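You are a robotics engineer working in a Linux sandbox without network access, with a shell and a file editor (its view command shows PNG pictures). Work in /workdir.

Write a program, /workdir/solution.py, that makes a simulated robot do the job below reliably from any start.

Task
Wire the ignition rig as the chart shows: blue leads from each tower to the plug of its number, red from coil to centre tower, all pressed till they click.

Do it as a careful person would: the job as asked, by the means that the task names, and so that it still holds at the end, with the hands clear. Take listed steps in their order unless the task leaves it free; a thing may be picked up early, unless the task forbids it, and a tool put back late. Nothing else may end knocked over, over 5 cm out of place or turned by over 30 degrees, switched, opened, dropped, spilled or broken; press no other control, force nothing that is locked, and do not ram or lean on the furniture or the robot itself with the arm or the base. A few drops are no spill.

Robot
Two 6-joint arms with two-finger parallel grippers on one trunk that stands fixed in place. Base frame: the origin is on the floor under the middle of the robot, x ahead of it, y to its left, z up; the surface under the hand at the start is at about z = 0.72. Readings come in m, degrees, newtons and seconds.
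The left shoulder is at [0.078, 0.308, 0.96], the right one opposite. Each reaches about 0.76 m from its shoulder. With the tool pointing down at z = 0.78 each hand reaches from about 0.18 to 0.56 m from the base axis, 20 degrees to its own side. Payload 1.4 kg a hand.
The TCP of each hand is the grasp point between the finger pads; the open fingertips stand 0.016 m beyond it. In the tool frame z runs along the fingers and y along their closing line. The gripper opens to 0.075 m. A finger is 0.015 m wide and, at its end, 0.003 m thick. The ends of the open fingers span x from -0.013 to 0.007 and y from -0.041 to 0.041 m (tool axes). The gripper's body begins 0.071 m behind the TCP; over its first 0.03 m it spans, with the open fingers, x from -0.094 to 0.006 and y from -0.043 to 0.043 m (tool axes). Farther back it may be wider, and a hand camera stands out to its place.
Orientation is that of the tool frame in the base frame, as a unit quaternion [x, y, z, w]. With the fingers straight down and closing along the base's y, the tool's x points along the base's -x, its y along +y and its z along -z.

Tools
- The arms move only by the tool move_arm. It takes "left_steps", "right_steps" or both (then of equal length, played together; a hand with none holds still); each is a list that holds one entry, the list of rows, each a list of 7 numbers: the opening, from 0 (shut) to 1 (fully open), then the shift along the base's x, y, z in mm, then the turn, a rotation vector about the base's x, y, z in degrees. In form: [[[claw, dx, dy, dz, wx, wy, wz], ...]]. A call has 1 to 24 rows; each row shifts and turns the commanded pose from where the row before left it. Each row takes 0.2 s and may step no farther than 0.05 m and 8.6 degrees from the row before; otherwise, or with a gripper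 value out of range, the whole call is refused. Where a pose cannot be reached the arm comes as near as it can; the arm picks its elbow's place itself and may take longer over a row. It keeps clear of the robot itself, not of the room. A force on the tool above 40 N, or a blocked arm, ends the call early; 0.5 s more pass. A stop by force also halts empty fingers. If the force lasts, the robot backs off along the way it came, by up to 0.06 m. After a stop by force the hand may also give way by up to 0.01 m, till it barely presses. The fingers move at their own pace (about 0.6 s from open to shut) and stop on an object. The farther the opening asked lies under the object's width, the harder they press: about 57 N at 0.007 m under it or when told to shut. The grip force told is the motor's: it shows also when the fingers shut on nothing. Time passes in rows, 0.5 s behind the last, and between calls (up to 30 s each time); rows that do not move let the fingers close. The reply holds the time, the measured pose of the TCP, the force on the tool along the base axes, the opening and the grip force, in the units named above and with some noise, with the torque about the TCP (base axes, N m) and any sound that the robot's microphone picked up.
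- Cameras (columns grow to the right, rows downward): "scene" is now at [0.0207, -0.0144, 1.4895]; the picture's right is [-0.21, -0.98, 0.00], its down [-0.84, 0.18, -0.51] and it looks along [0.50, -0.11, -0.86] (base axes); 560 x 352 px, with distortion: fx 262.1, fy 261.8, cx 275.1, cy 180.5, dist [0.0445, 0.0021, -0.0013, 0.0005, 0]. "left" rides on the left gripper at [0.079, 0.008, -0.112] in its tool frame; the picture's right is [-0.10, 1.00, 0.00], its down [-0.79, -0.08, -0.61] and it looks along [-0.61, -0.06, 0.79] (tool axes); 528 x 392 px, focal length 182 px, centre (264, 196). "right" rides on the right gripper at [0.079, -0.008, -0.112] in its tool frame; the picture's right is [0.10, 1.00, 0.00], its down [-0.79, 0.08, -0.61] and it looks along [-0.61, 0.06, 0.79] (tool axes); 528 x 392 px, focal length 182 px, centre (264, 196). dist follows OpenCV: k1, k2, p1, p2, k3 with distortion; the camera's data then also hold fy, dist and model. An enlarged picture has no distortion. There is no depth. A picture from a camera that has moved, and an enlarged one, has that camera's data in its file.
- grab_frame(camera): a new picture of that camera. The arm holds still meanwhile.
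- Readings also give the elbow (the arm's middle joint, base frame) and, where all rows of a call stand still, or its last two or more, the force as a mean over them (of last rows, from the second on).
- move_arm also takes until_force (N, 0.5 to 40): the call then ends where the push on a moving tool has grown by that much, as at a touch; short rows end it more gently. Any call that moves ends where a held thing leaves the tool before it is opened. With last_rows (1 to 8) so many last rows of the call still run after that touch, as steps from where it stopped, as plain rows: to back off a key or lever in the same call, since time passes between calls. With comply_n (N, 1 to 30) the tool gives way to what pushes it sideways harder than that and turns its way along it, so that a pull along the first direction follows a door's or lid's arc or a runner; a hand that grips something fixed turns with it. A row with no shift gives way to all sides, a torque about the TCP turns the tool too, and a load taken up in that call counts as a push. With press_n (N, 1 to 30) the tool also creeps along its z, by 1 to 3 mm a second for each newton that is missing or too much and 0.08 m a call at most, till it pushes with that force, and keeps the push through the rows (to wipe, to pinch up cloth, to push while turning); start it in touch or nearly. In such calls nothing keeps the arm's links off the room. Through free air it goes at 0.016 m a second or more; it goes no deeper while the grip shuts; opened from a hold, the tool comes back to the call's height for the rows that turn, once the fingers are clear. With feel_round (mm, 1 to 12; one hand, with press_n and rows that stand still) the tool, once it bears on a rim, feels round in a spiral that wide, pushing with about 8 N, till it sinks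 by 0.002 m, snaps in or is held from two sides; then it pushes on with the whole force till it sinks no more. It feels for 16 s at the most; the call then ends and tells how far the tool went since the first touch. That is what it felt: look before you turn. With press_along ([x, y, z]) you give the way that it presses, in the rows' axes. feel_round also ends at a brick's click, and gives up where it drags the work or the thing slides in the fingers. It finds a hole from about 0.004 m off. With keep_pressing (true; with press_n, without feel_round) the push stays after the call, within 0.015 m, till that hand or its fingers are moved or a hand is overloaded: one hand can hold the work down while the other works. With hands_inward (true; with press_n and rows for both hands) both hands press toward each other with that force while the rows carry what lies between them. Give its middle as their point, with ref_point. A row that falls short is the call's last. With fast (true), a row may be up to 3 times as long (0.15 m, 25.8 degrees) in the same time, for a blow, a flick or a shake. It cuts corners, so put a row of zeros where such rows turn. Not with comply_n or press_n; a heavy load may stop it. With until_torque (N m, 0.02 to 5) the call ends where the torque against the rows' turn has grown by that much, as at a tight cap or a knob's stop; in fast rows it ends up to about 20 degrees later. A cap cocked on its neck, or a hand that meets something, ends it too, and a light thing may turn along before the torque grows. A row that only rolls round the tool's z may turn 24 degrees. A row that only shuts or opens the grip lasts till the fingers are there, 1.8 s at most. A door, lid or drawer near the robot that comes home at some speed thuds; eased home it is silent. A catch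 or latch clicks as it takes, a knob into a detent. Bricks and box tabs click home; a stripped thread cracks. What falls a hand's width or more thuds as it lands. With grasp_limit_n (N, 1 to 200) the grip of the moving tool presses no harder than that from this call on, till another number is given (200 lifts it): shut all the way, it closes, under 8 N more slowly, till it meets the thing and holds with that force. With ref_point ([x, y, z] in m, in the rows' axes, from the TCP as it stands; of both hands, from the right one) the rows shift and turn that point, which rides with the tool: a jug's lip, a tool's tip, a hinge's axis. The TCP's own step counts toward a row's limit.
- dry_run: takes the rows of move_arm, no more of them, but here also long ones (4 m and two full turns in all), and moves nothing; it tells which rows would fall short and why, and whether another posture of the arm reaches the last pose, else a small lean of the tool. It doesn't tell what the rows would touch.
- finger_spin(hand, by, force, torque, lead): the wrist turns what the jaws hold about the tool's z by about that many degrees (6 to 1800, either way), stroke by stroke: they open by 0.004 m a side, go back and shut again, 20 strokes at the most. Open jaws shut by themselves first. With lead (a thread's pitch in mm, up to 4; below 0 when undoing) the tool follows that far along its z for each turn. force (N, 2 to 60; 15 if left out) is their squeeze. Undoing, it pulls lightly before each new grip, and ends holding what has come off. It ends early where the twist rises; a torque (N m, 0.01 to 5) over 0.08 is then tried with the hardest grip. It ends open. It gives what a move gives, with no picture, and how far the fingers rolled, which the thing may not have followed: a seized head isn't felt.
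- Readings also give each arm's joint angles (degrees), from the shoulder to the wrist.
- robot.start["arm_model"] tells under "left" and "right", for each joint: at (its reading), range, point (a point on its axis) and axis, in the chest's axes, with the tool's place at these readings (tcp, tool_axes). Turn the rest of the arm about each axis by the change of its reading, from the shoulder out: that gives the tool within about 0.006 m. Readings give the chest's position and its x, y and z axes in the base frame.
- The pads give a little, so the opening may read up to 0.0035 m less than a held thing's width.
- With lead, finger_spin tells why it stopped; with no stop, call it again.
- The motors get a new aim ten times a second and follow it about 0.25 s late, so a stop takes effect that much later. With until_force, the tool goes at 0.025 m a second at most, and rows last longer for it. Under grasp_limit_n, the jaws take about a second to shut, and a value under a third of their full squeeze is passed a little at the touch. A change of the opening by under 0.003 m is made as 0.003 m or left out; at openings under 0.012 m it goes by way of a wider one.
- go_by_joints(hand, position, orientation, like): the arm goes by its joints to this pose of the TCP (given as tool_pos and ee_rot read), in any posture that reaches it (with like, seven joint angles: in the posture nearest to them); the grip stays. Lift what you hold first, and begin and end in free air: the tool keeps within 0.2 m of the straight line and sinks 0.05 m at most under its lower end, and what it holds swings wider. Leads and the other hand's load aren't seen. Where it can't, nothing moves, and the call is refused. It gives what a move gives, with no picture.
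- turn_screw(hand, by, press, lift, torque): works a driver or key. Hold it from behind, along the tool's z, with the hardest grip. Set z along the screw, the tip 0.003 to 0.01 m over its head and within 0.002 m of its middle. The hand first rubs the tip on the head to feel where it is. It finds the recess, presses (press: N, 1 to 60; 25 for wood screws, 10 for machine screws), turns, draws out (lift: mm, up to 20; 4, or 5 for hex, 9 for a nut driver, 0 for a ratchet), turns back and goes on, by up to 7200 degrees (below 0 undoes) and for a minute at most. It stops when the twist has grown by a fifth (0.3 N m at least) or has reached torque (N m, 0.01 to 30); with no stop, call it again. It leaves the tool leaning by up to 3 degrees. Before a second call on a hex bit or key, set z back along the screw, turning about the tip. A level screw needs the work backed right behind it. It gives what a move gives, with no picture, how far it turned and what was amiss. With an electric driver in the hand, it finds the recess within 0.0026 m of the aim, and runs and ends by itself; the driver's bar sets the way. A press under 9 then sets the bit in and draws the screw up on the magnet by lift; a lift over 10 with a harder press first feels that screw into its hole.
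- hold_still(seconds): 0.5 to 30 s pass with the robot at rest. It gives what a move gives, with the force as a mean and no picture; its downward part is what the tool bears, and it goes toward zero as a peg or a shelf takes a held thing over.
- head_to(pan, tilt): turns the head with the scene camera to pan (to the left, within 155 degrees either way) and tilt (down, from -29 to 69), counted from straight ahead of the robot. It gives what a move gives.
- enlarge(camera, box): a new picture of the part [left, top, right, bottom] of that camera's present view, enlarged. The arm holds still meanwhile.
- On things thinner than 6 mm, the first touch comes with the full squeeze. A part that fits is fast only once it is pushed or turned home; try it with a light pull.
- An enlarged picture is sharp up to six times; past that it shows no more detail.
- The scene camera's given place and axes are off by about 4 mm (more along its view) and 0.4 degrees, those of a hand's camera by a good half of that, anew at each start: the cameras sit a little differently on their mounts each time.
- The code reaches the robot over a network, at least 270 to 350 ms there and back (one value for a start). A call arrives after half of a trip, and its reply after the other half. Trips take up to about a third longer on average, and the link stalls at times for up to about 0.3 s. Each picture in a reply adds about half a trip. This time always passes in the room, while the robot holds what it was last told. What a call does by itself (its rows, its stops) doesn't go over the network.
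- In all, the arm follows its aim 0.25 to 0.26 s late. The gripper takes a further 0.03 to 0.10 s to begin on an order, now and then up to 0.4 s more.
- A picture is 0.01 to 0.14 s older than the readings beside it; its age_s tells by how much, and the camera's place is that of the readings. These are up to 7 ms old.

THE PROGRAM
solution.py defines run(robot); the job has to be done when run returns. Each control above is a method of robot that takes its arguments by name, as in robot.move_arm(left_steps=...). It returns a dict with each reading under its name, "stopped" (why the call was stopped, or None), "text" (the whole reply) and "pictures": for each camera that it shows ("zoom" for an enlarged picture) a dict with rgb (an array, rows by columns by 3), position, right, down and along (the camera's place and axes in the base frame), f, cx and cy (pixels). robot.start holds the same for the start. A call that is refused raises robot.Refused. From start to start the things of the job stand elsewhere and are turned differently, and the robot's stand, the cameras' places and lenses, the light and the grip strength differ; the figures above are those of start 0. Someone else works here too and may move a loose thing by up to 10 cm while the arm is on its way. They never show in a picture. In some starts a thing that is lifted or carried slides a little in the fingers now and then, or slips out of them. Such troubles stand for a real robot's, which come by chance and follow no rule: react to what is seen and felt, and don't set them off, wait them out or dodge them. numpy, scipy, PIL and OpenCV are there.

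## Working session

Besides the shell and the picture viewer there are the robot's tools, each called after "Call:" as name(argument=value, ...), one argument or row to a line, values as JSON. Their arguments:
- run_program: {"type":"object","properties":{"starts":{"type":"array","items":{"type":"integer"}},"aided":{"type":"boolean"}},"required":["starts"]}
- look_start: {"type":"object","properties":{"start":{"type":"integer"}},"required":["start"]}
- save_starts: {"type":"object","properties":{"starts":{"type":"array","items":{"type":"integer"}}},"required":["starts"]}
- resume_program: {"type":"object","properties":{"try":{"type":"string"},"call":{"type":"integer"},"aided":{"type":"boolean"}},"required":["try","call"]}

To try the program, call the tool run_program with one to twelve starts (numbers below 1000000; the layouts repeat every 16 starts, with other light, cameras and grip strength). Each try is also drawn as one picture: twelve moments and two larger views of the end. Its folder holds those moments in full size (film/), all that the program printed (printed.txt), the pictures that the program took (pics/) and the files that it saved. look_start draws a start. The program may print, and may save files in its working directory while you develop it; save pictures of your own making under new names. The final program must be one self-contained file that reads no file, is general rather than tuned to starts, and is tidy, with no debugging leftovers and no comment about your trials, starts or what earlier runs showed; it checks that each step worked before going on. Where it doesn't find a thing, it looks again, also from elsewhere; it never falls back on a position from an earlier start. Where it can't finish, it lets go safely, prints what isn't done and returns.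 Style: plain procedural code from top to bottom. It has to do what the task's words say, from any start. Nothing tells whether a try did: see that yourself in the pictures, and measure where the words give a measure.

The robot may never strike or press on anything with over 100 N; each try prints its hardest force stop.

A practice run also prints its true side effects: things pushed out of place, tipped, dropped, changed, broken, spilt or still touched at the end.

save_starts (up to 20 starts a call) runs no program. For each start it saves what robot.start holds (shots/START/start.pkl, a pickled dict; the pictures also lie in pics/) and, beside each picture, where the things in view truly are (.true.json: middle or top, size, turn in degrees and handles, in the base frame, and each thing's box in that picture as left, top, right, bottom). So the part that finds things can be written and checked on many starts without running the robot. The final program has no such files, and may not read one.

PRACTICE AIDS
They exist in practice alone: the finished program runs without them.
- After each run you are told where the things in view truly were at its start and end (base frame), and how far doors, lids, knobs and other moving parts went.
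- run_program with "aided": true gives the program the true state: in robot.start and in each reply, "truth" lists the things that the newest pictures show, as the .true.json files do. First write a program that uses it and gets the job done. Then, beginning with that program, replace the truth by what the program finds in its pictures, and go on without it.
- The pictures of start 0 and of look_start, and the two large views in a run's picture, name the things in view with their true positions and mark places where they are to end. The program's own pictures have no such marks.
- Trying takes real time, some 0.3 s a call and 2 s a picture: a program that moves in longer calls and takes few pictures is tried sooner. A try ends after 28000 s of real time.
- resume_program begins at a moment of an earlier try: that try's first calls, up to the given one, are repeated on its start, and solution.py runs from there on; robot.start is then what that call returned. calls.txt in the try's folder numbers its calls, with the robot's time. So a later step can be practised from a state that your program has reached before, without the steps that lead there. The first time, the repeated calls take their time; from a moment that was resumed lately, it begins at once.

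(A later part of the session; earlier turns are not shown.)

```bash
cd /workdir && cat src/p9_seat.py
```

```text
# ---------------------------------------------------------------- pressing the boots in

PIN_LENGTH = PIN_TIP[2] - BARREL_BASE
HOVER = 0.022


def winding(T, toward):
    """By what angle a cable from the fingers toward a point misses the hand's body and the boot that they hold."""
    way = unit(((toward - T[..., :3, 3])[..., None, :] @ T[..., :3, :3])[..., 0, :])
    angles = np.radians(np.arange(50, 226, 12))
    return np.arccos((way[..., :1] * np.sin(angles) + way[..., 2:] * np.cos(angles)).max(-1).clip(-1, 1))


def cable_gaps(tools, boots):
    """What the cable between two boots has to spare: in its length, and in keeping off the tools that hold them."""
    ends = [carry(B, TAIL_END - [0.03, 0, 0]) for B in boots]
    gaps = [CABLE_LENGTH - 0.1 - norm(ends[0] - ends[1])]
    for T, end in zip(tools, ends[::-1]):
        gaps.append(0.04 * (winding(T, end) - 0.7))
        gaps.append(0.5 * (sight_gap(*ends, carry(T, HAND_BALLS[:, :3]), HAND_BALLS[:, 3]) - 0.015 - 0.3 * gaps[0]))
    return gaps


def carrying(plan):
    """The gaps that the held boots and their cable need on a way."""
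    def gaps(q):
        tools = [forward(hand, q[hand]) for hand in S.held]
        boots = [T @ held for T, held in zip(tools, S.held.values())]
        return ([bench_distance(carry(B, PIN_TIP)) - 0.025 for B in boots]
                + cable_gaps(tools, boots + [S.plugged[name] for name in plan.names if name in S.plugged]))
    return gaps


def strained():
    """Whether the cable pulls hard on the hands that hold its boots."""
    forces = [np.array(S.last[hand + "_force"]) for hand in S.held]
    return norm(forces[0] - forces[1]) > 28 if len(forces) == 2 else any(norm(force) > 18 for force in forces)


def over_socket(hand, name, angle, height):
    """The tool's pose that has the pin's tip at a height over a socket."""
    return shifted(seated(name, angle), (PIN_LENGTH + height) * UP) @ inverse(S.held[hand])


def waiting_posture(hand, own, busy):
    """Where a hand can wait with its boot while the other works at the pose busy: cost and joint angles."""
    other, count = OTHER[hand], 6000
    shifts = S.random.normal(size=(count, 3)) * [0.08, 0.08, 0.05] + [0, 0.05 * SIDE[hand], 0.07]
    turns = S.random.normal(0, 0.45, (count, 3))
    T = pose(rotation(turns) @ own[:3, :3], own[:3, 3] + shifts)
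    q, low = joints_for(hand, T), shifted(busy, -HOVER * UP)
    spare, *clear = cable_gaps([T, low], [T @ S.held[hand], low @ S.held[other]])
    cost = (2 * norm(shifts) + 0.4 * norm(turns) + 60 * np.maximum(0.025 - spare, 0) + 12 * np.maximum(spare - 0.05, 0)
            + 60 * np.maximum(0.012 - np.array(clear), 0).sum(0)
            + 20 * np.maximum(0.12 - np.minimum(joint_room(hand, q), np.nan_to_num(q[:, 2]) - 0.35), 0)
            + 60 * np.maximum(0.05 - bench_distance(carry(T @ S.held[hand], PIN_TIP)), 0))
    index = np.argsort(cost)[:900]
    index = index[cost[index] < 20]
    if not len(index):
        return np.inf, np.full(6, np.nan)
    q, cost = q[index], cost[index]
    gaps = [room_gaps(hand, q, 0.01).min(1), strand_gap(hand, q, 0.01) + 0.015]
    for way in (busy, shifted(busy, -(HOVER + PIN_LENGTH) * UP), backed(shifted(busy, -HOVER * UP), 0.04)):
        posture = joints_for(other, way)
        if not np.isnan(posture).any():
            gaps.append(arms_gap(hand, q, 0.01, posture, RELEASE_OPENING))
    gap = np.min(gaps, 0)
    cost = cost + 80 * np.maximum(0.04 - gap, 0) + 99 * (gap < 0.01)
    return cost.min(), q[cost.argmin()]


def bear(hand, point, aim, upright, forces):
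    """Aim the soft joints so that a point of the tool exerts the forces, one to a row. Gives the new aim."""
    q = joints_for(hand, pose(upright, carry(read_pose(hand), point) - upright @ point))
    goals = forward(hand, q + np.asarray(forces) @ yielding(hand, q, point).T)
    if np.isnan(goals).any():
        return aim
    rows = 1 + int(norm(rotvec(goals[0, :3, :3] @ aim[:3, :3].T)) / 0.05)
    stopped = play({hand: list(between(aim, goals[0], np.arange(1, rows + 1) / rows)) + list(goals[1:])}, aim)
    return read_pose(hand) if stopped else goals[-1]


def pushing(force, rocking=0.0):
    """The forces of a push straight down; a sideways force that goes round once frees a pin that sticks."""
    return np.vstack([np.zeros(3), rocking * heading(np.linspace(0, 2 * np.pi, 7 if rocking else 0)), np.zeros((2, 3))]) - force * UP


def push_to_click(hand, point, aim, forces, limit):
    """Push harder step by step, till the click or till the force read passes the limit, and ease off. Gives whether it came."""
    clicks, start, upright = S.clicks, carry(read_pose(hand), point), read_pose(hand)[:3, :3]
    for force in forces:
        aim = bear(hand, point, aim, upright, pushing(force, 2.0 * (force > 12)))
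        gone = carry(read_pose(hand), point) - start
        say('   push', force, (gone * 1000).round(1), F(hand).round())
        if S.clicks > clicks or S.last["stopped"] or norm(S.last[hand + "_force"]) > limit or norm(gone[:2]) > 0.006 + 0.0004 * force:
            break
    bear(hand, point, aim, upright, pushing(0))
    return S.clicks > clicks


def pull_out(hand, name):
    """Draw the held boot up and clear of a socket, pulling harder while it sticks. Gives whether it came."""
    aim, tip, force = read_pose(hand), carry(S.held[hand], PIN_TIP), 0
    upright, height = aim[:3, :3], (carry(tool(hand), tip) - socket_place(name))[2]
    for _ in range(20):
        before, pops = height, S.pops
        aim = bear(hand, tip, aim, upright, pushing(-force))
        height = (carry(tool(hand), tip) - socket_place(name))[2]
        say('   pull', force, round(1000 * height, 1), F(hand).round(), opening(hand))
        if height > 0.0008 * force - 0.003 or not holds_boot(hand):
            break
        force = 5 if S.pops > pops or height > before + 0.012 else min(force + 4, 38)
    bear(hand, tip, aim, upright, pushing(0))
    return holds_boot(hand) and height > -0.003 and not glide({hand: shifted(tool(hand), 0.03 * UP)}, 0.05)


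def inched(hand, point, shifts):
    """Poses (as read) that shift a point of the tool by shoulder and elbow alone, as the soft wrist sticks in small moves."""
    now = read_pose(hand)
    q = np.tile(np.nan_to_num(joints_for(hand, now)), (len(shifts), 1))
    return forward(hand, reach_for(hand, q, carry(now, point) + shifts, point))


def inch(hand, point, shift):
    return play({hand: inched(hand, point, np.outer(eased(1 + int(norm(shift) / 0.005)), shift))})


def pin_view(hand, hole):
    return look(hand, np.vstack([hole, carry(tool(hand) @ S.held[hand], np.array([PIN_TIP, TAIL_END, BOOT_TOP]))]), 0.017)


def sight_pin(hand, colour, hole, reach):
    """Find the held boot's pin anew, and a socket's hole in the same picture. Gives the hole, or None."""
    view = pin_view(hand, hole)
    shift, share = centre_pin(view, colour, tool(hand) @ S.held[hand])
    B = shifted(tool(hand) @ S.held[hand], shift * (share > 0.55))
    S.held[hand] = inverse(tool(hand)) @ B
    found, score = find_hole(view, hole, reach, [B])
    keep('pin', view, B, found)
    say('   pin', ((carry(B, PIN_TIP) - found) * 1000).round(1), 'read', ((carry(B, PIN_TIP) - hole) * 1000).round(1), round(score, 2), round(share, 2))
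    return found if score > 0.3 else None


def pin_miss(hand, hole):
    """Look at a pin that has been set down. Gives by how much it missed the hole, or None where it has gone in."""
    view, B = pin_view(hand, hole), tool(hand) @ S.held[hand]
    found, score = find_hole(view, hole, 0.007, [B])
    tip = carry(B, PIN_TIP)
    sight, off = unit(tip - view.T[:3, 3]), tip - (found if score > 0.3 else hole)
    miss = off - sight * off[2] / sight[2]
    brass = sample(colours(view)["brass"], project(view, tip + 0.0007 * unit(B[:3, 2] - sight * dot(sight, B[:3, 2]))))
    ahead = unit(sight * [1, 1, 0])
    behind_rim = dot(miss, ahead) < -0.002 and norm(np.cross(miss, ahead)) < 0.002
    keep('pin', view, B, found)
    say('   land u %.1f v %.1f z %.1f' % (1000 * dot(miss, ahead), 1000 * np.cross(ahead, miss)[2], 1000 * off[2]), round(score, 2), 'brass %.1f' % brass, ((tip - hole) * 1000).round(1), F(hand).round())
    if norm((tip - hole)[:2]) < 0.0065 and ((behind_rim and off[2] < -0.002) or (brass < 0.5 and (behind_rim or score < 0.3))):
        return None
    return miss


def enter(hand, name, colour):
    """Steer the held pin over a socket and set it down, till it goes in. Gives the hole's place and the arm's aim, or None."""
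    hole, seen, landings = socket_place(name), False, 0
    bias = 0.001 * unit((camera_now(hand)[:3, 3] - hole) * [1, 1, 0])
    for step in range(20):
        found = sight_pin(hand, colour, hole, 0.006 if seen else 0.012)
        if found is not None:
            hole, seen = found, True
        if landings == 6 or (step >= 2 and not seen) or not holds_boot(hand):
            break
        tip = carry(S.held[hand], PIN_TIP)
        way = hole + bias - carry(tool(hand), tip)
        if seen and way[2] > -0.012 and norm(way[:2]) < 0.0035:
            path = inched(hand, tip, np.vstack([way * [1, 1, 0.3], way * [1, 1, 0.7], way, way - 0.003 * UP]))
            if play({hand: path}):
                break
            upright = path[-1][:3, :3]
            aim = bear(hand, tip, path[-1], upright, np.vstack([np.outer([-2, -4], UP), pushing(min(7 + 1.5 * landings, 11), 1.5)]))
            miss = pin_miss(hand, hole)
            if miss is None:
                return hole, aim
            bear(hand, tip, aim, upright, pushing(0))
            bias, landings = bias - 0.3 * miss / max(norm(miss) / 0.003, 1), landings + 1
            way = np.maximum(hole - carry(tool(hand), tip), 0) * UP + 0.002 * UP
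        if inch(hand, tip, way + 0.007 * UP):
            break
    return None


def shut_empty(hand):
    """Shut the fingers on nothing, drawing farther back as long as they catch something. They stay open otherwise."""
    for _ in range(2):
        if opening(hand) > 0.002:
            set_grip(hand, 0.0)
        if opening(hand) < 0.002:
            return True
        say('   caught', opening(hand))
        let_go(hand, TAKE_OPENING, 0.03)
    return False


def pressing_pose(hand, name, B):
    """The best way to set a corner of the shut fingertips on a boot's top: its cost, the tool's pose and the corner."""
    leans, tilts = (a.ravel() for a in np.meshgrid(np.radians([-30, -15, 0, 15, 30]), np.radians([12, 20, 30])))
    R = seated(name, HEADINGS)[:, None, :3, :3] @ turn(0, leans) @ turn(1, -tilts)
    corners = np.broadcast_to(np.c_[0 * leans + 0.004, 0.0025 * np.sign(leans), 0 * leans + 0.016], R.shape[:-1])
    T = pose(R, carry(B, BOOT_TOP) - dot(R, corners[..., None, :]))
    q = np.nan_to_num(joints_for(hand, T))
    gap = arms_gap(hand, q, 0.0, joints(OTHER[hand]), opening(OTHER[hand]))
    cost = (pressing_costs(hand, T, corners, 0.0) + 5 * leans ** 2 + 0.5 * norm(q - joints(hand)) + 80 * np.maximum(0.035 - gap, 0)
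            + S.random.uniform(0, 0.3, gap.shape))
    return cost.min(), T.reshape(-1, 4, 4)[cost.argmin()], corners.reshape(-1, 3)[cost.argmin()]


def press_home(hand, name, colour, B):
    """Press a boot that stands in its socket home with the shut fingertips.

    Gives whether it clicked, or None where the boot is not there.
    """
    cost, T, corner = pressing_pose(hand, name, B)
    say('press', name, round(cost, 1))
    shut_empty(hand)
    if cost > 50 or not travel({hand: joints_for(hand, shifted(T, 0.035 * UP))}, 0.1) or not shut_empty(hand):
        return False
    glide({hand: shifted(T, 0.015 * UP)}, 0.05)
    clicked = False
    for step in range(8):
        views = boot_views(hand, B, 0.016)
        spread = np.array([0.002 if step else 0.004] * 2 + [0.002, 0.06, 0.06, 0.15])
        found, shares, _ = fit_boot(views, colour, B, spread, spread)
        keep('hand', views, found)
        if shares.max() < 0.4 and max(find_hole(view, socket_place(name), 0.007)[1] for view in views) > 0.38:
            say('   top gone', shares.round(2))
            clicked = None
            break
        if shares[0] > 0.17:
            sight = found[:3, 3] - views[0].T[:3, 3]
            B = shifted(found, sight * (B[2, 3] - found[2, 3]) / sight[2])
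        way = carry(B, BOOT_TOP) - carry(tool(hand), corner)
        say('   top', shares.round(2), (-way * 1000).round(1))
        if way[2] > -0.009 and norm(way[:2]) < 0.002 + 0.0004 * step:
            path = inched(hand, corner, np.outer(eased(4), way - 0.004 * UP))
            clicked = not play({hand: path}) and push_to_click(hand, corner, path[-1], (6, 11, 16, 20, 24, 27, 30, 33, 36), 37)
            break
        if inch(hand, corner, way + max(-way[2] - 0.008, 0.005) * UP):
            break
    glide({hand: shifted(T, 0.035 * UP)}, 0.06)
    return clicked


def insert(hand, name, angle, colour):
    """Put the held boot's pin into a socket and press till it clicks. Gives whether it did."""
    for _ in range(2):
        T, clicks = over_socket(hand, name, angle, HOVER), S.clicks
        if glide({hand: T}, 0.05) or not holds_boot(hand) or strained():
            return False
        settle(hand, T, carry(S.held[hand], PIN_TIP), 0.005, 2)
        say('   hover', np.degrees(rotvec(tool(hand)[:3, :3] @ T[:3, :3].T)).round(1), F(hand).round(), 'q3 %.0f' % np.degrees(joints(hand)[2]))
        hole, aim = enter(hand, name, colour) or (None, None)
        say('ENTER', aim is not None)
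        if aim is not None:
            tip = carry(S.held[hand], PIN_TIP)
            clicked = push_to_click(hand, tip, aim, (11, 15, 19, 22), 28) or S.clicks > clicks
            offset = carry(tool(hand), tip) - hole
            say('   eased', clicked, (offset * 1000).round(1), F(hand).round())
            if clicked or (offset[2] < -0.0065 and norm(offset[:2]) < 0.0075):
                let_go(hand, RELEASE_OPENING, 0.06)
                B = shifted(seated(name, angle), max(PIN_LENGTH + offset[2], 0.003) * UP)
                for _ in range(3):
                    if clicked is False:
                        clicked = press_home(hand, name, colour, B)
                return bool(clicked)
        if not pull_out(hand, name) or not measure_grip(hand, colour, 0.0012) or aim is None:
            break
    return False


def approach(plan, best):
    """Bring one held boot over its socket; the other hand, if it holds one too, waits nearby. Gives the hand and whether it got there."""
    hover = {hand: over_socket(hand, best.sockets[hand], best.angles[hand], HOVER) for hand in S.held}
    first = {hand: 0.4 * hand_costs(plan, hand)[0, best.index[0], way] for hand, way in zip(SIDE, best.index[1:])}
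    for most_lack in (0.005, 0.007, 0.012, 0.02) if len(S.held) == 2 else (0.02,):
        hand, goals = next(iter(S.held)), {}
        if len(S.held) == 2:
            waits = {hand: waiting_posture(hand, hover[hand], hover[OTHER[hand]]) for hand in SIDE}
            hand = max(SIDE, key=lambda hand: waits[hand][0] + first[hand])
            goals[OTHER[hand]] = waits[OTHER[hand]][1]
            first[hand] -= 2
            say('waits', {h: round(w[0], 1) for h, w in waits.items()})
        goals[hand] = joints_for(hand, shifted(hover[hand], 0.015 * UP))
        arrived = travel(goals, 0.12, carrying(plan), most_lack)
        if arrived or S.last["stopped"]:
            break
    return hand, arrived


def seat_boot(plan):
    """Press in one of the held boots, or let go of one that is held too awkwardly."""
    best = best_seating(plan)
    share, angles = best.sockets, best.angles
    if best.anew:
        say('regrip', best.anew)
        plan.failed[share[best.anew[0]]] *= 0.5
        let_go(best.anew[0], TAKE_OPENING, STAND_OFF)
        return
    hand, arrived = approach(plan, best)
    name = share[hand]
    say('seat', hand, name, {h: np.degrees(t).round() for h, t in angles.items()}, 'cost %.1f' % best.cost, np.degrees(rotvec(S.held[hand][:3, :3].T)).round())
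    caught = bool(S.last["stopped"]) or strained()
    if arrived and not caught and holds_boot(hand) and measure_grip(hand, plan.colour, 0.0012):
        cost = heading_costs(plan)
        if cost[best.index] > cost.min() + 2 or hand in best_seating(plan).anew:
            return
        if insert(hand, name, angles[hand], plan.colour):
            S.plugged[name] = seated(name, angles[hand])
            rest(hand)
            return
    say('seat failed', arrived, caught, [F(h).round() for h in S.held])
    plan.failed[name] += 3 + 5 * (off_heading(angles[hand]) < 0.4)
    if hand not in S.held:
        rest(hand)
    elif (caught or strained()) and (not retrace() or strained()):
        let_go(hand, TAKE_OPENING, STAND_OFF)


def unplug(name, colour):
    """Take a seated boot by its tail and draw it out again."""
    B, pops = S.plugged.pop(name), S.pops
    k = off_heading(tail_heading(B)).argmin()
    costs = {hand: seating_costs(hand, name, GRIPS)[:, k] + S.random.uniform(0, 0.7, len(GRIPS)) for hand in SIDE}
    hand = min(SIDE, key=lambda hand: costs[hand].min())
    grip = GRIPS[costs[hand].argmin()]
    rest(OTHER[hand])
    S.claw[hand] = RELEASE_OPENING
    if travel({hand: joints_for(hand, backed(B @ grip, 0.04))}):
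        for distance in (0.025, 0.012, 0.0):
            spread = np.array([0.003, 0.003, 0.002, 0.02, 0.02, 0.15])
            B, shares, _ = fit_boot(boot_views(hand, B, 0.018), colour, B, spread, spread)
            say('   seated', shares.round(2))
            glide({hand: backed(B @ grip, distance)}, 0.04)
            settle(hand, backed(B @ grip, distance), tolerance=0.0015)
        set_grip(hand, 0.0)
        S.held[hand] = inverse(tool(hand)) @ B
        if holds_boot(hand) and pull_out(hand, name):
            S.pops = max(pops, S.pops - 1)
            measure_grip(hand, colour, 0.002)
            return
        let_go(hand, RELEASE_OPENING)
    S.plugged[name] = seated(name, tail_heading(B))
```

```bash
cd /workdir && cat src/p4_see.py; sed -n 1,140p src/p2_cam.py
```

```text
# ---------------------------------------------------------------- seeing boots
# A boot's frame has its origin in the middle of the barrel, z along the pin and the tail toward -x.

PIN_TIP = np.array([0.0, 0.0, 0.028])
PIN_MIDDLE = np.array([0.0, 0.0, 0.02])
TAIL_END = np.array([-0.023, 0.0, -0.0045])
BOOT_TOP = np.array([0.0, 0.0, -0.012])
BARREL_BASE = 0.012
PITCH = 0.00025  # of the grid on which a socket's top is searched
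BODY, BRASS, CABLE = range(3)


def rings(axis, through, profile):
    """Points on circles about a line along a coordinate axis; the profile lists station and radius."""
    a = np.linspace(0, 2 * np.pi, 24, endpoint=False)
    points = [np.roll(np.c_[0 * a + station, r * np.cos(a), r * np.sin(a)], axis, 1) for station, r in profile]
    return np.vstack(points) + through


# Each part: its colour, its surface, and how many points mark its outline.
BOOT_PARTS = (
    (BODY, rings(2, 0, [(-0.012, 0.007), (-0.009, 0.0085), (0.0105, 0.0085), (0.012, 0.008)]), 40),
    (BODY, rings(0, TAIL_END * UP, [(0.0, 0.0062), (-0.008, 0.006), (-0.023, 0.0044)]), 28),
    (BRASS, rings(2, 0, [(0.012, 0.0028), (0.0265, 0.0028), (0.028, 0.0018)]), 36),
    (CABLE, rings(0, TAIL_END * UP, [(-0.023, 0.0029), (-0.029, 0.0029)]), 16))
OUTLINE_COLOUR = np.concatenate([[colour] * count for colour, _, count in BOOT_PARTS])


def spread_directions(count):
    k = np.arange(count) + 0.5
    z = 1 - 2 * k / count
    return heading(2.399963 * k) * np.sqrt(1 - z * z)[:, None] + z[:, None] * UP


def colours(view):
    """How blue, how red, how brassy and how dark each pixel is."""
    if not hasattr(view, "colours"):
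        r, g, b = np.moveaxis(np.log(cv2.GaussianBlur(view.rgb.astype(np.float32), (0, 0), 0.7) + 6), -1, 0)
        view.colours = {
            "blue": np.clip((b - r - 0.3) / 0.5, 0, 1) * np.clip((b - g - 0.12) / 0.12, 0, 1),
            "red": np.clip((r - g - 0.25) / 0.55, 0, 1) * np.clip((b - g + 0.2 * (r - g) + 0.04) / 0.08, 0, 1),
            "brass": np.clip((g - b - 0.2) / 0.35, 0, 1) * np.clip((0.55 * (g - b) - (r - g) + 0.04) / 0.08, 0, 1),
            "dark": np.clip((5.2 - np.maximum(np.maximum(r, g), b)) / 0.7, 0, 3)}
    return view.colours


def boot_outline(sight):
    """Points on a boot's outline as seen along sight, their outward normals, and which of them show."""
    across = frame(sight, np.roll(sight, 1) * [1, -2, 3] + 0.01, np.zeros(3))[:3, :2]
    canvas = np.full((160, 160), -1, np.int16)
    points, normals = [], []
    for k in sorted(range(4), key=lambda k: -[0, 0, sight[2], -sight[0]][k]):
        hull = cv2.convexHull((BOOT_PARTS[k][1] @ across * 2000 + 80).astype(np.float32))
        cv2.fillConvexPoly(canvas, (hull * 16).astype(np.int32), BOOT_PARTS[k][0], shift=4)
    for _, surface, count in BOOT_PARTS:
        loop = surface[cv2.convexHull((surface @ across * 2000).astype(np.float32), returnPoints=False)[:, 0]]
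        loop = np.vstack([loop, loop[:1]])
        gone = np.r_[0, np.cumsum(norm(np.diff(loop @ across, axis=0)))]
        at = (np.arange(count) + 0.5) / count * gone[-1]
        points.append(np.stack([np.interp(at, gone, c) for c in loop.T], -1))
        normals.append(unit(np.cross(np.diff(loop, axis=0)[np.searchsorted(gone, at) - 1], sight)))
    points, normals = np.vstack(points), np.vstack(normals)
    within, beyond = (canvas[tuple(np.rint((points + d * normals) @ across * 2000 + 80).astype(int).T[::-1])]
                      for d in (-0.0008, 0.0008))
    cut_end = (points[:, 0] < -0.0285)
    return points, normals, (within == OUTLINE_COLOUR) & (beyond != OUTLINE_COLOUR) & ~cut_end


SIGHTS = spread_directions(400)
OUTLINES = [np.array(part) for part in zip(*map(boot_outline, SIGHTS))]


def outline_match(view, colour, poses, outline, reach):
    """For each pose and outline point, how clearly the picture changes colour there (at most 1)."""
    maps = colours(view)
    layers = np.dstack([maps["dark" if colour == "blue" else "red"], maps["brass"], maps[colour]])
    points, normals, shown = outline
    local = (inverse(view.T) @ poses).astype(np.float32)
    values = []
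    for d in (-min(reach, 0.002), reach):
        p = (points + d * normals).astype(np.float32) @ np.swapaxes(local[:, :3, :3], 1, 2) + local[:, None, :3, 3]
        pixels = view.centre.astype(np.float32) + view.f * p[..., :2] / np.maximum(p[..., 2:], 0.01)
        values.append(sample(layers, pixels, np.nan)[:, np.arange(len(OUTLINE_COLOUR)), OUTLINE_COLOUR])
    return np.nan_to_num(np.clip(np.minimum(values[0] - values[1], 2 * values[0] - 0.4), -0.3, 1)) * shown


def likely_boots(views, colour, poses, count):
    """The few poses, all unlike each other, that fit the pictures best."""
    score = 0
    for view in views:
        nearest = (dot((unit(poses[:, :3, 3] - view.T[:3, 3]))[:, None], np.swapaxes(poses[:, :3, :3], 1, 2)) @ SIGHTS.T).argmax(1)
        score = score + outline_match(view, colour, poses, [part[nearest] for part in OUTLINES], 0.003).sum(1)
    found = []
    for _ in range(count):
        found.append(poses[score.argmax()])
        score[norm(carry(poses, TAIL_END) - carry(found[-1], TAIL_END)) < 0.018] = -np.inf
    return found


def fit_boot(views, colour, start, spread, trust=None, pivot=np.zeros(3)):
    """Refine a boot's pose; the first view counts as exact and the others may be off a little.

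    Spread is how far to search along and about the boot's own axes through the pivot, and trust how far it may stray.
    Gives the pose and, for each view, the share of the outline that was found and how far off the view is.
    """
    slack = np.repeat([0.0015 if view.camera == views[0].camera else 0.003 for view in views[1:]], 3)
    trust = np.r_[np.full(6, 9.0) if trust is None else trust, slack]
    mean, covariance = np.zeros(len(trust)), np.diag(np.r_[spread, slack] ** 2)
    for reach in np.geomspace(0.003, 0.0006, 14):
        tries = S.random.multivariate_normal(mean, covariance, 260, method="cholesky")
        tries[0] = mean
        poses = start @ pose(rotation(tries[:, 3:6]), tries[:, :3] + pivot) @ pose(np.eye(3), -pivot)
        score, shares = -0.7 * dot(tries / trust, tries / trust), []
        for k, view in enumerate(views):
            outline = boot_outline(unit(poses[0, :3, 3] - view.T[:3, 3]) @ poses[0, :3, :3])
            moved = shifted(poses, tries[:, 3 + 3 * k:6 + 3 * k] * (k > 0))
            match = outline_match(view, colour, moved, outline, max(reach, 1.3 * depth(view, start[:3, 3]) / view.f)).sum(1)
            score = score + match
            shares.append(match[0] / outline[2].sum())
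        best = tries[np.argsort(-score)[:26]]
        covariance = 0.35 * covariance + 0.65 * (best - mean).T @ (best - mean) / len(best)
        mean = best.mean(0)
    return start @ shifted(nudge(mean[:6]), pivot) @ pose(np.eye(3), -pivot), np.array(shares), np.r_[0, 0, 0, mean[6:]].reshape(-1, 3)


def brass_rays(view):
    """Lines of sight to the brassy spots of a picture that have the size of a pin."""
    _, _, stats, centres = cv2.connectedComponentsWithStats((colours(view)["brass"] > 0.4).astype(np.uint8))
    area = stats[1:, cv2.CC_STAT_AREA] / view.scale ** 2
    order = np.argsort(-area)
    return rays(view, centres[1:][order[(area[order] > 5e-6) & (area[order] < 3e-4)][:80]])


def colour_near(views, places, kind, reach):
    """The share of the pictures that show a colour near each place; a place outside a picture counts half."""
    total = 0.0
    for view in views:
        apart = cv2.distanceTransform((colours(view)[kind] < 0.5).astype(np.uint8), cv2.DIST_L2, 3)
        got = sample(apart, project(view, places), np.nan) * depth(view, places) / view.f
        total = total + np.nan_to_num(np.exp(-(got / reach) ** 4), nan=0.5)
    return total / len(views)


def find_pins(views, colour, region):
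    """Places in a region where the pictures agree on a brassy spot near a lead, the likeliest first."""
    eyes, sights = [view.T[:3, 3] for view in views], [brass_rays(view) for view in views]
    places = [np.zeros((0, 3))]
    for i, j in combinations(range(len(views)), 2):
        a, b, span = sights[i][:, None], sights[j], eyes[j] - eyes[i]
        c = dot(a, b)
        on_a = eyes[i] + a * ((dot(a, span) - c * dot(b, span)) / (1.000001 - c * c))[..., None]
        on_b = eyes[j] + b * dot(on_a - eyes[j], b)[..., None]
        places.append(((on_a + on_b) / 2)[(np.abs(c) < 0.96) & (norm(on_a - on_b) < 0.009)])
    places = np.vstack(places)
    places, pins = places[region(places)], []
    score = (colour_near(views, places, "brass", 0.009) + colour_near(views, places, colour, 0.055)
             + colour_near(views, places, "dark" if colour == "blue" else "red", 0.018))
    while len(places) and score.max() > 1.8:
        group = norm(places - places[score.argmax()]) < 0.012
        pins.append(places[group].mean(0))
        places, score = places[~group], score[~group]
    return pins


def ring_templates(scale):
    """What the edges of a socket's hole, sleeve and top look like from above: by direction, and in all."""
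    x, y = np.meshgrid(*[np.arange(-44, 45) * PITCH / scale] * 2)
    r, angle = np.hypot(x, y), np.arctan2(y, x)
    band = sum(weight * np.exp(-((r - radius) / 0.0004) ** 2) / radius for radius, weight in ((0.0039, 1.0), (0.0047, 0.6), (0.00905, 0.8)))
    return [(band * part / band.sum()).astype(np.float32) for part in (np.cos(2 * angle), np.sin(2 * angle), 1.0)]


RING_SCALES = np.linspace(0.944, 1.056, 9)
RINGS = [ring_templates(scale) for scale in RING_SCALES]


def peak(score, within):
    """Weights that average over the places whose score is near the best."""
    weight = np.maximum(score - score.max() + within, 0)
    return weight / weight.sum()


def find_hole(view, guess, reach, boots=()):
    """Where a socket's hole is, with the range taken from its size, and how clearly it shows (at most 0.8) past the boots."""
    steps = np.arange(-95, 96) * PITCH
    grid = guess + np.stack(np.broadcast_arrays(steps, steps[:, None], 0.0), -1)
    free = 1 - cv2.erode((view.rgb.min(2) > 248).astype(np.uint8), np.ones((7, 7), np.uint8))
    for B in boots:
        for _, surface, _ in BOOT_PARTS:
            cv2.fillConvexPoly(free, cv2.convexHull(project(view, carry(B, surface)).astype(np.int32)), 0)
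    pixels = project(view, grid)
    shown = cv2.erode(sample(free.astype(np.float32), pixels), np.ones((5, 5)))
    flat = cv2.GaussianBlur(sample(np.log(view.rgb.astype(np.float32) + 25), pixels), (0, 0), 0.8)
    gx, gy = (cv2.Sobel(flat, -1, *order, scale=0.125) for order in ((1, 0), (0, 1)))
    weight = shown / (dot(gx, gx) + dot(gy, gy) + 0.001)
    images = weight * (dot(gx, gx) - dot(gy, gy)), 2 * weight * dot(gx, gy), shown
    cosine, sine, seen = np.swapaxes([[cv2.filter2D(image, -1, part) for image, part in zip(images, ring)] for ring in RINGS], 0, 1)
    score = (cosine + sine) / (seen + 0.25) * (norm(grid - guess) < reach)
    weight, eye = peak(score, 0.04), view.T[:3, 3]
    return eye + (np.tensordot(weight.sum(0), grid, 2) - eye) / (weight.sum((1, 2)) @ RING_SCALES), score.max()


def centre_pin(view, colour, B):
    """The shift across the line of sight that lays a boot's pin on its picture, and the share of its outline that is found."""
    sight = unit(carry(B, PIN_TIP) - view.T[:3, 3])
    steps = np.arange(-12, 13) * 0.0002
    shifts = np.stack(np.meshgrid(steps, steps), -1).reshape(-1, 2) @ frame(sight, B[:3, 0], sight)[:3, :2].T
    outline = boot_outline(sight @ B[:3, :3])
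    weight = np.where(OUTLINE_COLOUR == BRASS, 1.0, 0.03) * outline[2]
    score = sum(outline_match(view, colour, shifted(B, shifts), outline, reach) for reach in (0.0004, 0.0009)) @ weight / (2 * weight.sum())
    return peak(score - 6000 * dot(shifts, shifts), 0.05) @ shifts, score.max()


def boot_views(hand, B, margin):
    """Close pictures of a boot from a hand's camera and from each other camera that sees it."""
    others = [camera for camera in ("scene", OTHER[hand]) if in_sight(camera, carry(B, PIN_TIP / 2))]
    return [look(camera, carry(B, np.array([PIN_TIP, TAIL_END, -PIN_TIP / 2])), margin) for camera in [hand] + others]

# ---------------------------------------------------------------- cameras and calibration
# The calibration holds the rig's place (x, y, z, yaw), the scene camera's mounting error, and for
# each arm its joints' offsets, how they give under load, and its camera's mounting error.

SCENE_PART = slice(4, 10)
OFFSETS = {"left": slice(10, 16), "right": slice(28, 34)}
GIVE = {"left": slice(16, 22), "right": slice(34, 40)}
MOUNT_PART = {"left": slice(22, 28), "right": slice(40, 46)}
USUAL_GIVE = np.array([0.0, 0.0012, 0.001, 0.006, 0.009, 0.005])
CALIBRATION_SPREAD = np.r_[0.05, 0.05, 0.002, 0.1, 0.004, 0.004, 0.006, [0.006] * 3,
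                           np.tile(np.r_[[0.011] * 3, [0.03] * 3, 0.4 * USUAL_GIVE + 1e-5, [0.0025] * 3, [0.004] * 3], 2)]
SCENE_PLAY = np.r_[[0.0002] * 3, [0.0003] * 3]
JOINT_PLAY = np.array([0.003, 0.002, 0.002, 0.0026, 0.0026, 0.003])
MOUNT = {hand: frame([-0.6094, -0.06 * s, 0.7906], np.array([-0.098 * s, 0.9952, 0.0]), [0.0795, 0.0078 * s, -0.1116])
         for hand, s in SIDE.items()}


def rig_pose(calibration=None):
    c = S.calibration if calibration is None else calibration
    return pose(turn(2, c[3]), c[:3])


def to_rig(points):
    T = rig_pose()
    return (points - T[:3, 3]) @ T[:3, :3]


def socket_place(name):
    return carry(rig_pose(), SOCKETS[name])


def mount(hand, calibration=None):
    c = S.calibration if calibration is None else calibration
    return MOUNT[hand] @ nudge(c[MOUNT_PART[hand]])


def joint_error(hand, load, calibration):
    return calibration[OFFSETS[hand]] + (USUAL_GIVE + calibration[GIVE[hand]]) * load


def camera_pose(view, calibration, play=np.zeros(6)):
    if view.camera == "scene":
        return view.told @ nudge(calibration[SCENE_PART] + play)
    q = view.joints + joint_error(view.camera, view.load, calibration) + play
    return forward(view.camera, q) @ mount(view.camera, calibration)


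def make_view(camera, picture):
    """A picture with its camera's data; view.T is the calibrated pose of the camera."""
    told = frame(picture["along"], np.asarray(picture["right"], float), picture["position"])
    view = SimpleNamespace(camera=camera, rgb=np.asarray(picture["rgb"]), told=told, f=picture["f"],
                           centre=np.array([picture["cx"], picture["cy"]], float))
    view.size = np.array(view.rgb.shape[1::-1])
    view.slack = 0.0012 if camera == "scene" else 0.003
    if camera != "scene":
        view.joints = joints_for(camera, told @ inverse(MOUNT[camera]))
        view.load = gravity_load(camera, view.joints)
    view.T = camera_pose(view, S.calibration)
    return view


def project(view, points, T=None):
    T = view.T if T is None else T
    local = (np.asarray(points, float) - T[:3, 3]) @ T[:3, :3]
    return view.centre + view.f * local[..., :2] / np.maximum(local[..., 2:], 1e-3)


def depth(view, points):
    return (points - view.T[:3, 3]) @ view.T[:3, 2]


def rays(view, pixels):
    flat = (np.asarray(pixels, float) - view.centre) / view.f
    return unit(np.concatenate([flat, np.ones(flat.shape[:-1] + (1,))], -1) @ view.T[:3, :3].T)


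def at_height(view, pixels, z):
    d = rays(view, pixels)
    return view.T[:3, 3] + d * (z - view.T[2, 3]) / np.minimum(d[..., 2:], -1e-3)


def inside(view, pixels, border=0):
    return ((pixels >= border) & (pixels <= view.size - 1 - border)).all(-1)


def sample(image, pixels, outside=0.0):
    """Bilinear samples of a float32 image at an array of pixel positions."""
    flat = np.asarray(pixels, np.float32).reshape(-1, 2)
    count = len(flat)
    flat = np.vstack([flat, np.zeros((1024 - count % 1024, 2), np.float32)]).reshape(-1, 1024, 2)
    got = cv2.remap(image, flat, None, cv2.INTER_LINEAR, borderValue=(outside,) * 4)
    return got.reshape((-1,) + image.shape[2:])[:count].reshape(np.shape(pixels)[:-1] + image.shape[2:])


def camera_now(camera):
    if camera == "scene":
        return S.scene.told @ nudge(S.calibration[SCENE_PART])
    return tool(camera) @ mount(camera)


def look(camera, points, margin, most=6.0):
    """An enlarged picture that holds the points with a margin around them."""
    whole = S.scene if camera == "scene" else S.hand_view
    points = np.reshape(points, (-1, 3))
    T = camera_now(camera)
    pixels = np.clip(project(whole, points, T), 0, whole.size)
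    pad = margin * whole.f / np.maximum((points - T[:3, 3]) @ T[:3, 2], 0.05)[:, None]
    low, high = (pixels - pad).min(0), (pixels + pad).max(0)
    size = whole.size * np.clip(((high - low) / whole.size).max(), 1 / most, 1.0)
    corner = np.clip((low + high - size) / 2, 0, whole.size - size)
    box = [int(round(v)) for v in np.r_[corner, corner + size]]
    view = make_view(camera, call("enlarge", camera=camera, box=box)["pictures"]["zoom"])
    view.scale = view.f / max(depth(view, points).mean(), 0.05)  # pixels to the metre
    if camera != "scene":  # the camera's place is newer than the arm's last reading
        S.read[camera] = view.told @ inverse(MOUNT[camera])
    return view


def in_sight(camera, point):
    """Whether a camera has the point in its picture, with no part of the robot in the way."""
    whole, T = S.scene if camera == "scene" else S.hand_view, camera_now(camera)
    eye = T[:3, 3] + 0.04 * unit(point - T[:3, 3])
    clear = all(sight_gap(eye, point, *arm_balls(hand, joints(hand), opening(hand))) > 0 for hand in SIDE)
    return clear and dot(point - eye, T[:3, 2]) > 0 and inside(whole, project(whole, point, T), 12)


def dark_holes(view):
    """Dark ellipses in a picture, as rows of x, y and longer diameter in pixels."""
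    grey = cv2.GaussianBlur(view.rgb.max(2).astype(np.float32), (0, 0), 0.6)
    groups = []
    for level in (28, 36, 46, 58, 72, 88, 105, 125, 150, 175):
        contours, tree = cv2.findContours((grey < level).astype(np.uint8), cv2.RETR_CCOMP, cv2.CHAIN_APPROX_NONE)
        for k, contour in enumerate(contours):
            if tree[0, k, 3] >= 0 or not 8 <= len(contour) <= 330:
                continue
            (x, y), (a, b), _ = cv2.fitEllipse(contour)
            if not (min(a, b) >= max(3, 0.3 * max(a, b)) and 0.9 < cv2.contourArea(contour) / (np.pi * a * b / 4) < 1.1):
                continue
            same = [g for g in groups if abs(g[0][0] - x) + abs(g[0][1] - y) < 0.3 * g[0][2] + 1]
```

```bash
cd /workdir && cat lg3.sh lg.sh lib.py t47.py t61.py t39.py t53.py; nproc; free -g
```

```text
#!/bin/bash
r=$1; shift
for s in "$@"; do echo -n "== $s:"; ./lg.sh $r $s | grep -E 'take cost|\] seat|ENTER|eased|regrip|take (None|tang|lost|no)|closed|JOB|\] pick|lay down|STOP|retrace|EMPTY|pop|lost|CRASH|leant|thud|caught|gone|\] press|TIME' | sed -E 's/^\[([0-9]+) ([0-9]+)s\] (JOB|pick|seat [lr]|STOP|take tang|take no|regrip|CRASH|lost)/ @\1 \3/; s/^\[([0-9]+) ([0-9]+)s\]//; s/left/L/g; s/right/R/g; s/take cost /t/; s/ *eased (.).*/e\1/; s/seat failed (.)[a-z]* (.).*/FAIL\1\2/; s/\{the (.)[a-z]* ([a-z ]*) leant on something, up to ([0-9]+).*/lean\1\3/; s/: the force on the tool changed.*/ touch/; s/ False \[[^]]*\]//; s/ True \[[^]]*\]/g/; s/False/F/g; s/True/T/g; s/ *eased (.).*/e\1/; s/\.0([,}])/\1/g; s/\. / /g; s/take None/OK/; s/closed 0.0(09|10|11).*//; s/ENTER /E/; s/JOB \(\(?(tower|coil) ?(.).*/JOB\2/; s/pick \[[^]]*\]/pick/; s/: the force on the tool passed its limit at//; s/ \(the read.*//; s/, blue//; s/lay down.*/lay/; s/press [a-z]+ [0-9a-z]* ?([0-9.]+)$/p\1/;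 s/ cost / /; s/\{L: ([-0-9]+), R: ([-0-9]+)\}/\1,\2/; s/\[ ?([-0-9]+) [^]]*\.\]$/l\1/; s/seated \[.*/u/; s/tower /T/; s/plug /P/; s/seat ([LR]) /\1/' | tr -d '\n'; echo; done
#!/bin/bash
D='   boot |checkpoint|   follow|   grip|heard|first touch'
grep -v -E "${3:-$D}" /workdir/runs/$1_start$2/log.txt | sed -E 's/ cpu[0-9]*\]/]/; s/ +/ /g; s/np.float64\(([^)]*)\)/\1/g; s/stopped in row [0-9]+ \([a-z]+ hand\)//; s/; the commanded pose.*//' | tr -d "'" | cut -c1-130
import pickle,glob,json,sys,time,os
for _f in sorted(glob.glob('/workdir/src/p[1-9]_*.py')): exec(compile(open(_f).read(),_f,'exec'))
np.set_printoptions(precision=4,suppress=True,linewidth=200)
def state(path):
    d,more=pickle.load(open(glob.glob('/workdir/runs/'+path+'*.pkl')[0],'rb')); take_readings(d['last']); vars(S).update(d); return more
def pic(f,cam):
    f=glob.glob('/workdir/runs/'+f+'*.png')[0]
    c=json.load(open(f[:-4]+'.json')); c['rgb']=cv2.imread(f)[...,::-1].copy(); return make_view(cam,c)
def draw_boot(view,T,k=2,half=0.04,size=400,im=None):
    pts,nr,sh=boot_outline(unit(T[:3,3]-view.T[:3,3])@T[:3,:3])
    c=project(view,T[:3,3]); k=size/(2*half*view.f/depth(view,T[:3,3]))
    M=np.array([[k,0,size/2-k*c[0]],[0,k,size/2-k*c[1]]])
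    im=cv2.warpAffine(view.rgb,M,(size,size),flags=cv2.INTER_CUBIC)
    im=(255*(im/255.)**0.7).astype(np.uint8)
    for p,cl in zip(project(view,carry(T,pts[sh])),OUTLINE_COLOUR[sh]):
        u=M@np.r_[p,1]; cv2.circle(im,(int(u[0]*8),int(u[1]*8)),9,[(0,255,0),(255,0,255),(255,255,0)][cl],-1,cv2.LINE_AA,3)
    return im
def sheet(ims,cols,out='/workdir/v/a.png',labels=None):
    h=max(i.shape[0] for i in ims); w=max(i.shape[1] for i in ims); rows=-(-len(ims)//cols)
    M=np.zeros((rows*h,cols*w,3),np.uint8)
    for n,i in enumerate(ims):
        i=i.copy()
        if labels: cv2.putText(i,str(labels[n]),(3,14),0,0.45,(255,255,0),1,cv2.LINE_AA)
        M[n//cols*h:n//cols*h+i.shape[0],n%cols*w:n%cols*w+i.shape[1]]=i
    cv2.imwrite(out,M[...,::-1])
PAL=[(255,255,0),(0,255,0),(255,0,255),(0,255,255),(255,128,0),(255,255,255),(128,255,128),(255,128,128),(0,0,0)]
def draw_lines(view,lines):
    im=view.rgb.copy()
    for n,l in enumerate(lines):
        u=project(view,l); cv2.polylines(im,[(u*8).astype(np.int32)],False,PAL[n%9],1,cv2.LINE_AA,3)
        for e in (0,-1): cv2.circle(im,tuple(u[e].astype(int)),3,PAL[n%9],1)
        cv2.putText(im,'%d'%(len(l)*6-6),tuple(u[len(u)//2].astype(int)+3),0,0.4,PAL[n%9],1,cv2.LINE_AA)
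    return im
def F(h): return np.array(S.last[h+"_force"])
def kept(f):
    things,st=pickle.load(open(f,'rb')); take_readings(st['last']); vars(S).update(st); return things
def keep(*a): pass
def say(*a):
    if os.environ.get("SAY"): print(*a)
from lib import *
ims=[];lab=[]
for a in sys.argv[1:]:
    r,s,n=a.split(':')
    V,holder,colour=kept(f'runs/{r}_start{s}/keep_{int(n):04d}_air.pkl')
    for v in V:
        h,w=v.rgb.shape[:2]; k=min(400/w,300/h) if len(sys.argv)<7 else min(250/w,240/h)
        ims.append((255*(cv2.resize(v.rgb,None,fx=k,fy=k,interpolation=cv2.INTER_AREA)/255.)**0.7).astype(np.uint8)); lab.append(a+v.camera)
    while len(ims)%4: ims.append(np.zeros((9,9,3),np.uint8)); lab.append('')
sheet(ims,8 if len(ims)>20 else 4,labels=lab)
from lib import *
import lib
for a in sys.argv[1:]:
    r,s,n=a.split(':')
    V,holder,colour=kept(f'runs/{r}_start{s}/keep_{int(n):04d}_air.pkl')
    lib.views_of_lead=lambda *a:V
    fb=lib.find_boots
    def spy(v,c,reg):
        b=fb(v,c,reg)
        for x in b: print('  ',c,'boot',x.pose[:3,3].round(3),round(x.share,2),len(x.line),'line end',x.line[-1].round(3))
        return b
    lib.find_boots=spy
    res=scan_lead(holder,colour); lib.find_boots=fb
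    print(a,'held',(tool(holder)@S.held[holder])[:3,3].round(3) if holder in S.held else tool(holder)[:3,3].round(3),res[2])
from lib import *
ims=[];lab=[]
for a in sys.argv[1:]:
    r,s,n=a.split(':')
    f=glob.glob(f'runs/{r}_start{s}/keep_{int(n):04d}_*.pkl')[0]
    V=kept(f)[0]
    for v in (V if isinstance(V,list) else [V]):
        ims.append((255*(cv2.resize(v.rgb,(480,356))/255.)**0.6).astype(np.uint8)); lab.append(a+v.camera)
sheet(ims,4,labels=lab)
from lib import *
for a in sys.argv[1:]:
    r,s,n=a.split(':')
    f=glob.glob(f'runs/{r}_start{s}/keep_{int(n):04d}_*.pkl')[0]
    kept(f)
    print(a, 'arms gap',arms_gap('left',joints('left'),0.01,joints('right'),0.01))
    for h in SIDE:
        q=joints(h); g=room_gaps(h,q,0.01)
        T,sh,el,wr,mo=arm_chain(h,q)
        print(h,np.degrees(q).round(),'gap',g.min().round(3),g.argmin(),len(g),g[-8:].round(3),'F',F(h),'tcp',T[:3,3].round(3),'wrist',wr.round(3),'elbow',el.round(3),'motor',mo.round(3))
    if len(S.held)==2: 
        A,B=[tool(h)@S.held[h] for h in SIDE]; print('slack',slack(A,B),'tail dist',norm(carry(A,TAIL_END)-carry(B,TAIL_END)))
2
               total        used        free      shared  buff/cache   available
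Mem:               3           0           3           0           0           3
Swap:              0           0           0
```

```bash
cd /workdir && ./lg3.sh 032 0 1 2 3 4 5 7 9 10 12 13 14 | cut -c1-1500
```

```text
== 0: @52 JOB1 @71 pick (R) t3.6  OK tinf
== 1: @54 JOB1 @76 pick (R) t1.5 closed 0.01 OK t2.5g t0.2  OK @149 RP1 -100,-70 2.3 l-19 ETeF p0.4 @185 LT1 -100,-70 2.2 l-39 ETeF p1.0 @227 JOB2 @253 pick (L) t6.4 t0.0  OK t2.6g t1.4  OK @318 LT2 -140,130 2.1 l-48 ETeF ETeF p1.0 @373 RP2 -140,130 1.4 l-18 EF FAILTF @387 RP2 -140,-90 5.4 l-8 ETeT @419 JOB5 @438 pick (L) t4.2g t0.7  OK t4.0g t4.2  OK @520 LT5 170,130 5.4 l-84 ETeF p5.3 @564 STOP  43 N p3.8 @590 RP5 170,130 1.6 l1 ETeT @624 JOB6 @647 pick (L) t0.5  OK tinf
== 2: @56 JOB1 @76 pick (R) @86 take tangled lay @115 pick (L) t0.0  OK t3.5g t0.8  OK @182 LT1 -50,50 1.2 l-32 ETeF p0.6 top gone [0.22 0.33 0.37] FAILTF t1.3  OK @281 RP1 -90,-80 5.0 l-0 ETeF p0.3 @318 STOP  40 N @322 LT1 -90,-80 5.0 l-30 ETeF p0.7 @365 JOB2 @389 pick (R) t0.6  OK t1.7 closed 0.0 t2.9 closed 0.0 t3.9g t2.2  OK @527 RP2 -100,-70 2.4 l-22 ETeF p1.1 @563 LT2 -100,-70 2.2 l-50 ETeF p0.6 @611 JOB5 @635 pick (L) t0.7  OK tinf
== 3: @52 JOB1 @72 pick (R) t1.1 closed 0.0154 t1.5  OK t0.5  OK @171 LT1 -60,40 2.3 l-41 ETeT @190 RP1 -60,0 2.2 l32 EF FAILTF @248 RP1 -60,90 7.1 l44 ETeF p0.8 @288 JOB2 @309 pick (R) t0.0  OK t2.8g tinf
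== 4: @49 JOB1 @76 pick None @97 pick (L) t6.0 t0.0  OK t7.2g t0.0  OK @178 RP1 20,-40 1.3 l-46 ETeT @197 LT1 20,-40 0.7 l-9 ETeF p0.2 @235 JOB2 @259 pick (L) t1.9  OK t2.4 leanL13 leanL10 leanL10 leanL10 leanL10 leanL10  OK @333 LP2 0,-60 3.6 l34 @335 STOP : the arm was blocked FAILTF @337 RP2 0,-30 7.6 l-59 @370 STOP  50 N EF FAILTF @378 RP2 0,-60 10.8 l-48 EF FAILTF @459 regrip [R] tinf
== 5: @52 JOB1 @71 pick (R) t5.2g t0.4  OK t4.1 t2.5  OK @165 RP1 10,-40 2.9 l-64 ETeF p1.1 @221 LT1 10,-40 1.1 l28 ETeF p1.0 @269 JOB2 @293 pick (L) t6.0g t1.3  OK t1.2  OK @366 LT2 -100,-60 2.6 l-60 ETeF p1.0 @416 RP2 -100,-40 1.8 l9 ETeF p0.2 p0.1 @480 JOB5 @501 pick (L) t0.4  OK tinf
== 7: @52 JOB1 @73 pick (R) t3.9g t0.9 closed 0.01 OK @120 take tangled lay @148 pick (L) t1.4  OK tinf
== 9: @49 JOB1 @67 pick (R) @77 take tangled lay @104 pick (R) t0.8  OK t1.0  OK @174 RP1 -40,-40 2.0 l-47 ETeF p1.0 @210 LT1 -40,-40 1.4 l-44 ETeT @236 JOB2 @261 pick (L) t1.6  OK t0.5  OK @322 LT2 -90,-90 3.1 l13 ETeF p0.4 @393 RP2 -90,-90 2.4 l-41 ETeF p0.9 @433 JOB5 @458 pick (L) t1.5  OK t2.6g t2.0  OK @531 LP5 70,100 3.4 l53 ETeF p3.3 @571 RT5 70,100 2.4 l51 ETeF p0.7 p0.2 @642 JOB6 @665 pick (L) tinf
== 10: @52 JOB1 @75 pick (L) @84 take tangled lay @111 pick (R) t2.2  OK t4.3g t4.5 @183 STOP  50 N @186 STOP  49 N tinf
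== 12: @55 JOB1 @77 pick (R) @86 take tangled lay @119 pick (R) t3.3  OK t2.4 closed 0.0243 t3.3  OK @220 RP1 -60,-30 3.3 l-53 ETeF p0.8 @257 LT1 -60,-30 2.3 l-47 ETeF p1.0 @295 JOB2 @317 pick (R) @328 take tangled lay @357 pick (L) t3.6  OK t0.0  OK @428 RP2 -110,-50 3.0 l-59 ETeF p1.5 @468 LT2 -110,-50 1.6 l-17 ETeF p0.3 @514 JOB5 @537 pick (L) t0.0  OK t2.0g t0.2  OK @614 LP5 -140,130 0.9 l-5 ETeT @633 RT5 -140,130 0.8 l9 ETeT @659 JOB6 @681 pick (L) t4.3g t10.0g t4.3g t10.0g t5.0g t13.7g t107.0 t106.6 @757 STOP  43 N tinf
== 13: @47 JOB1 @68 pick (R) t4.7g t2.5g t0.2  OK t0.5  OK @151 RP1 0,-30 1.7 l-40 ETeF p0.6 @191 LT1 0,-30 1.2 l40 ETeT @218 JOB2 @237 pick (R) t5.3g t1.7  OK t10.9g t11.2 t9.1 t9.8 t11.0 t9.1 t11.4 tinf
== 14: @49 JOB1 @71 pick (R) t1.4  OK @111 take tangled lay @136 STOP  touch @138 pick (L) t0.7  OK t3.8g t1.6  OK @215 LT1 10,-40 1.8 l48 ETeF p2.0 @251 RP1 10,-40 1.0 l12 ETeF p0.1 @290 JOB2 @310 pick (L) t1.7  OK tinf
```

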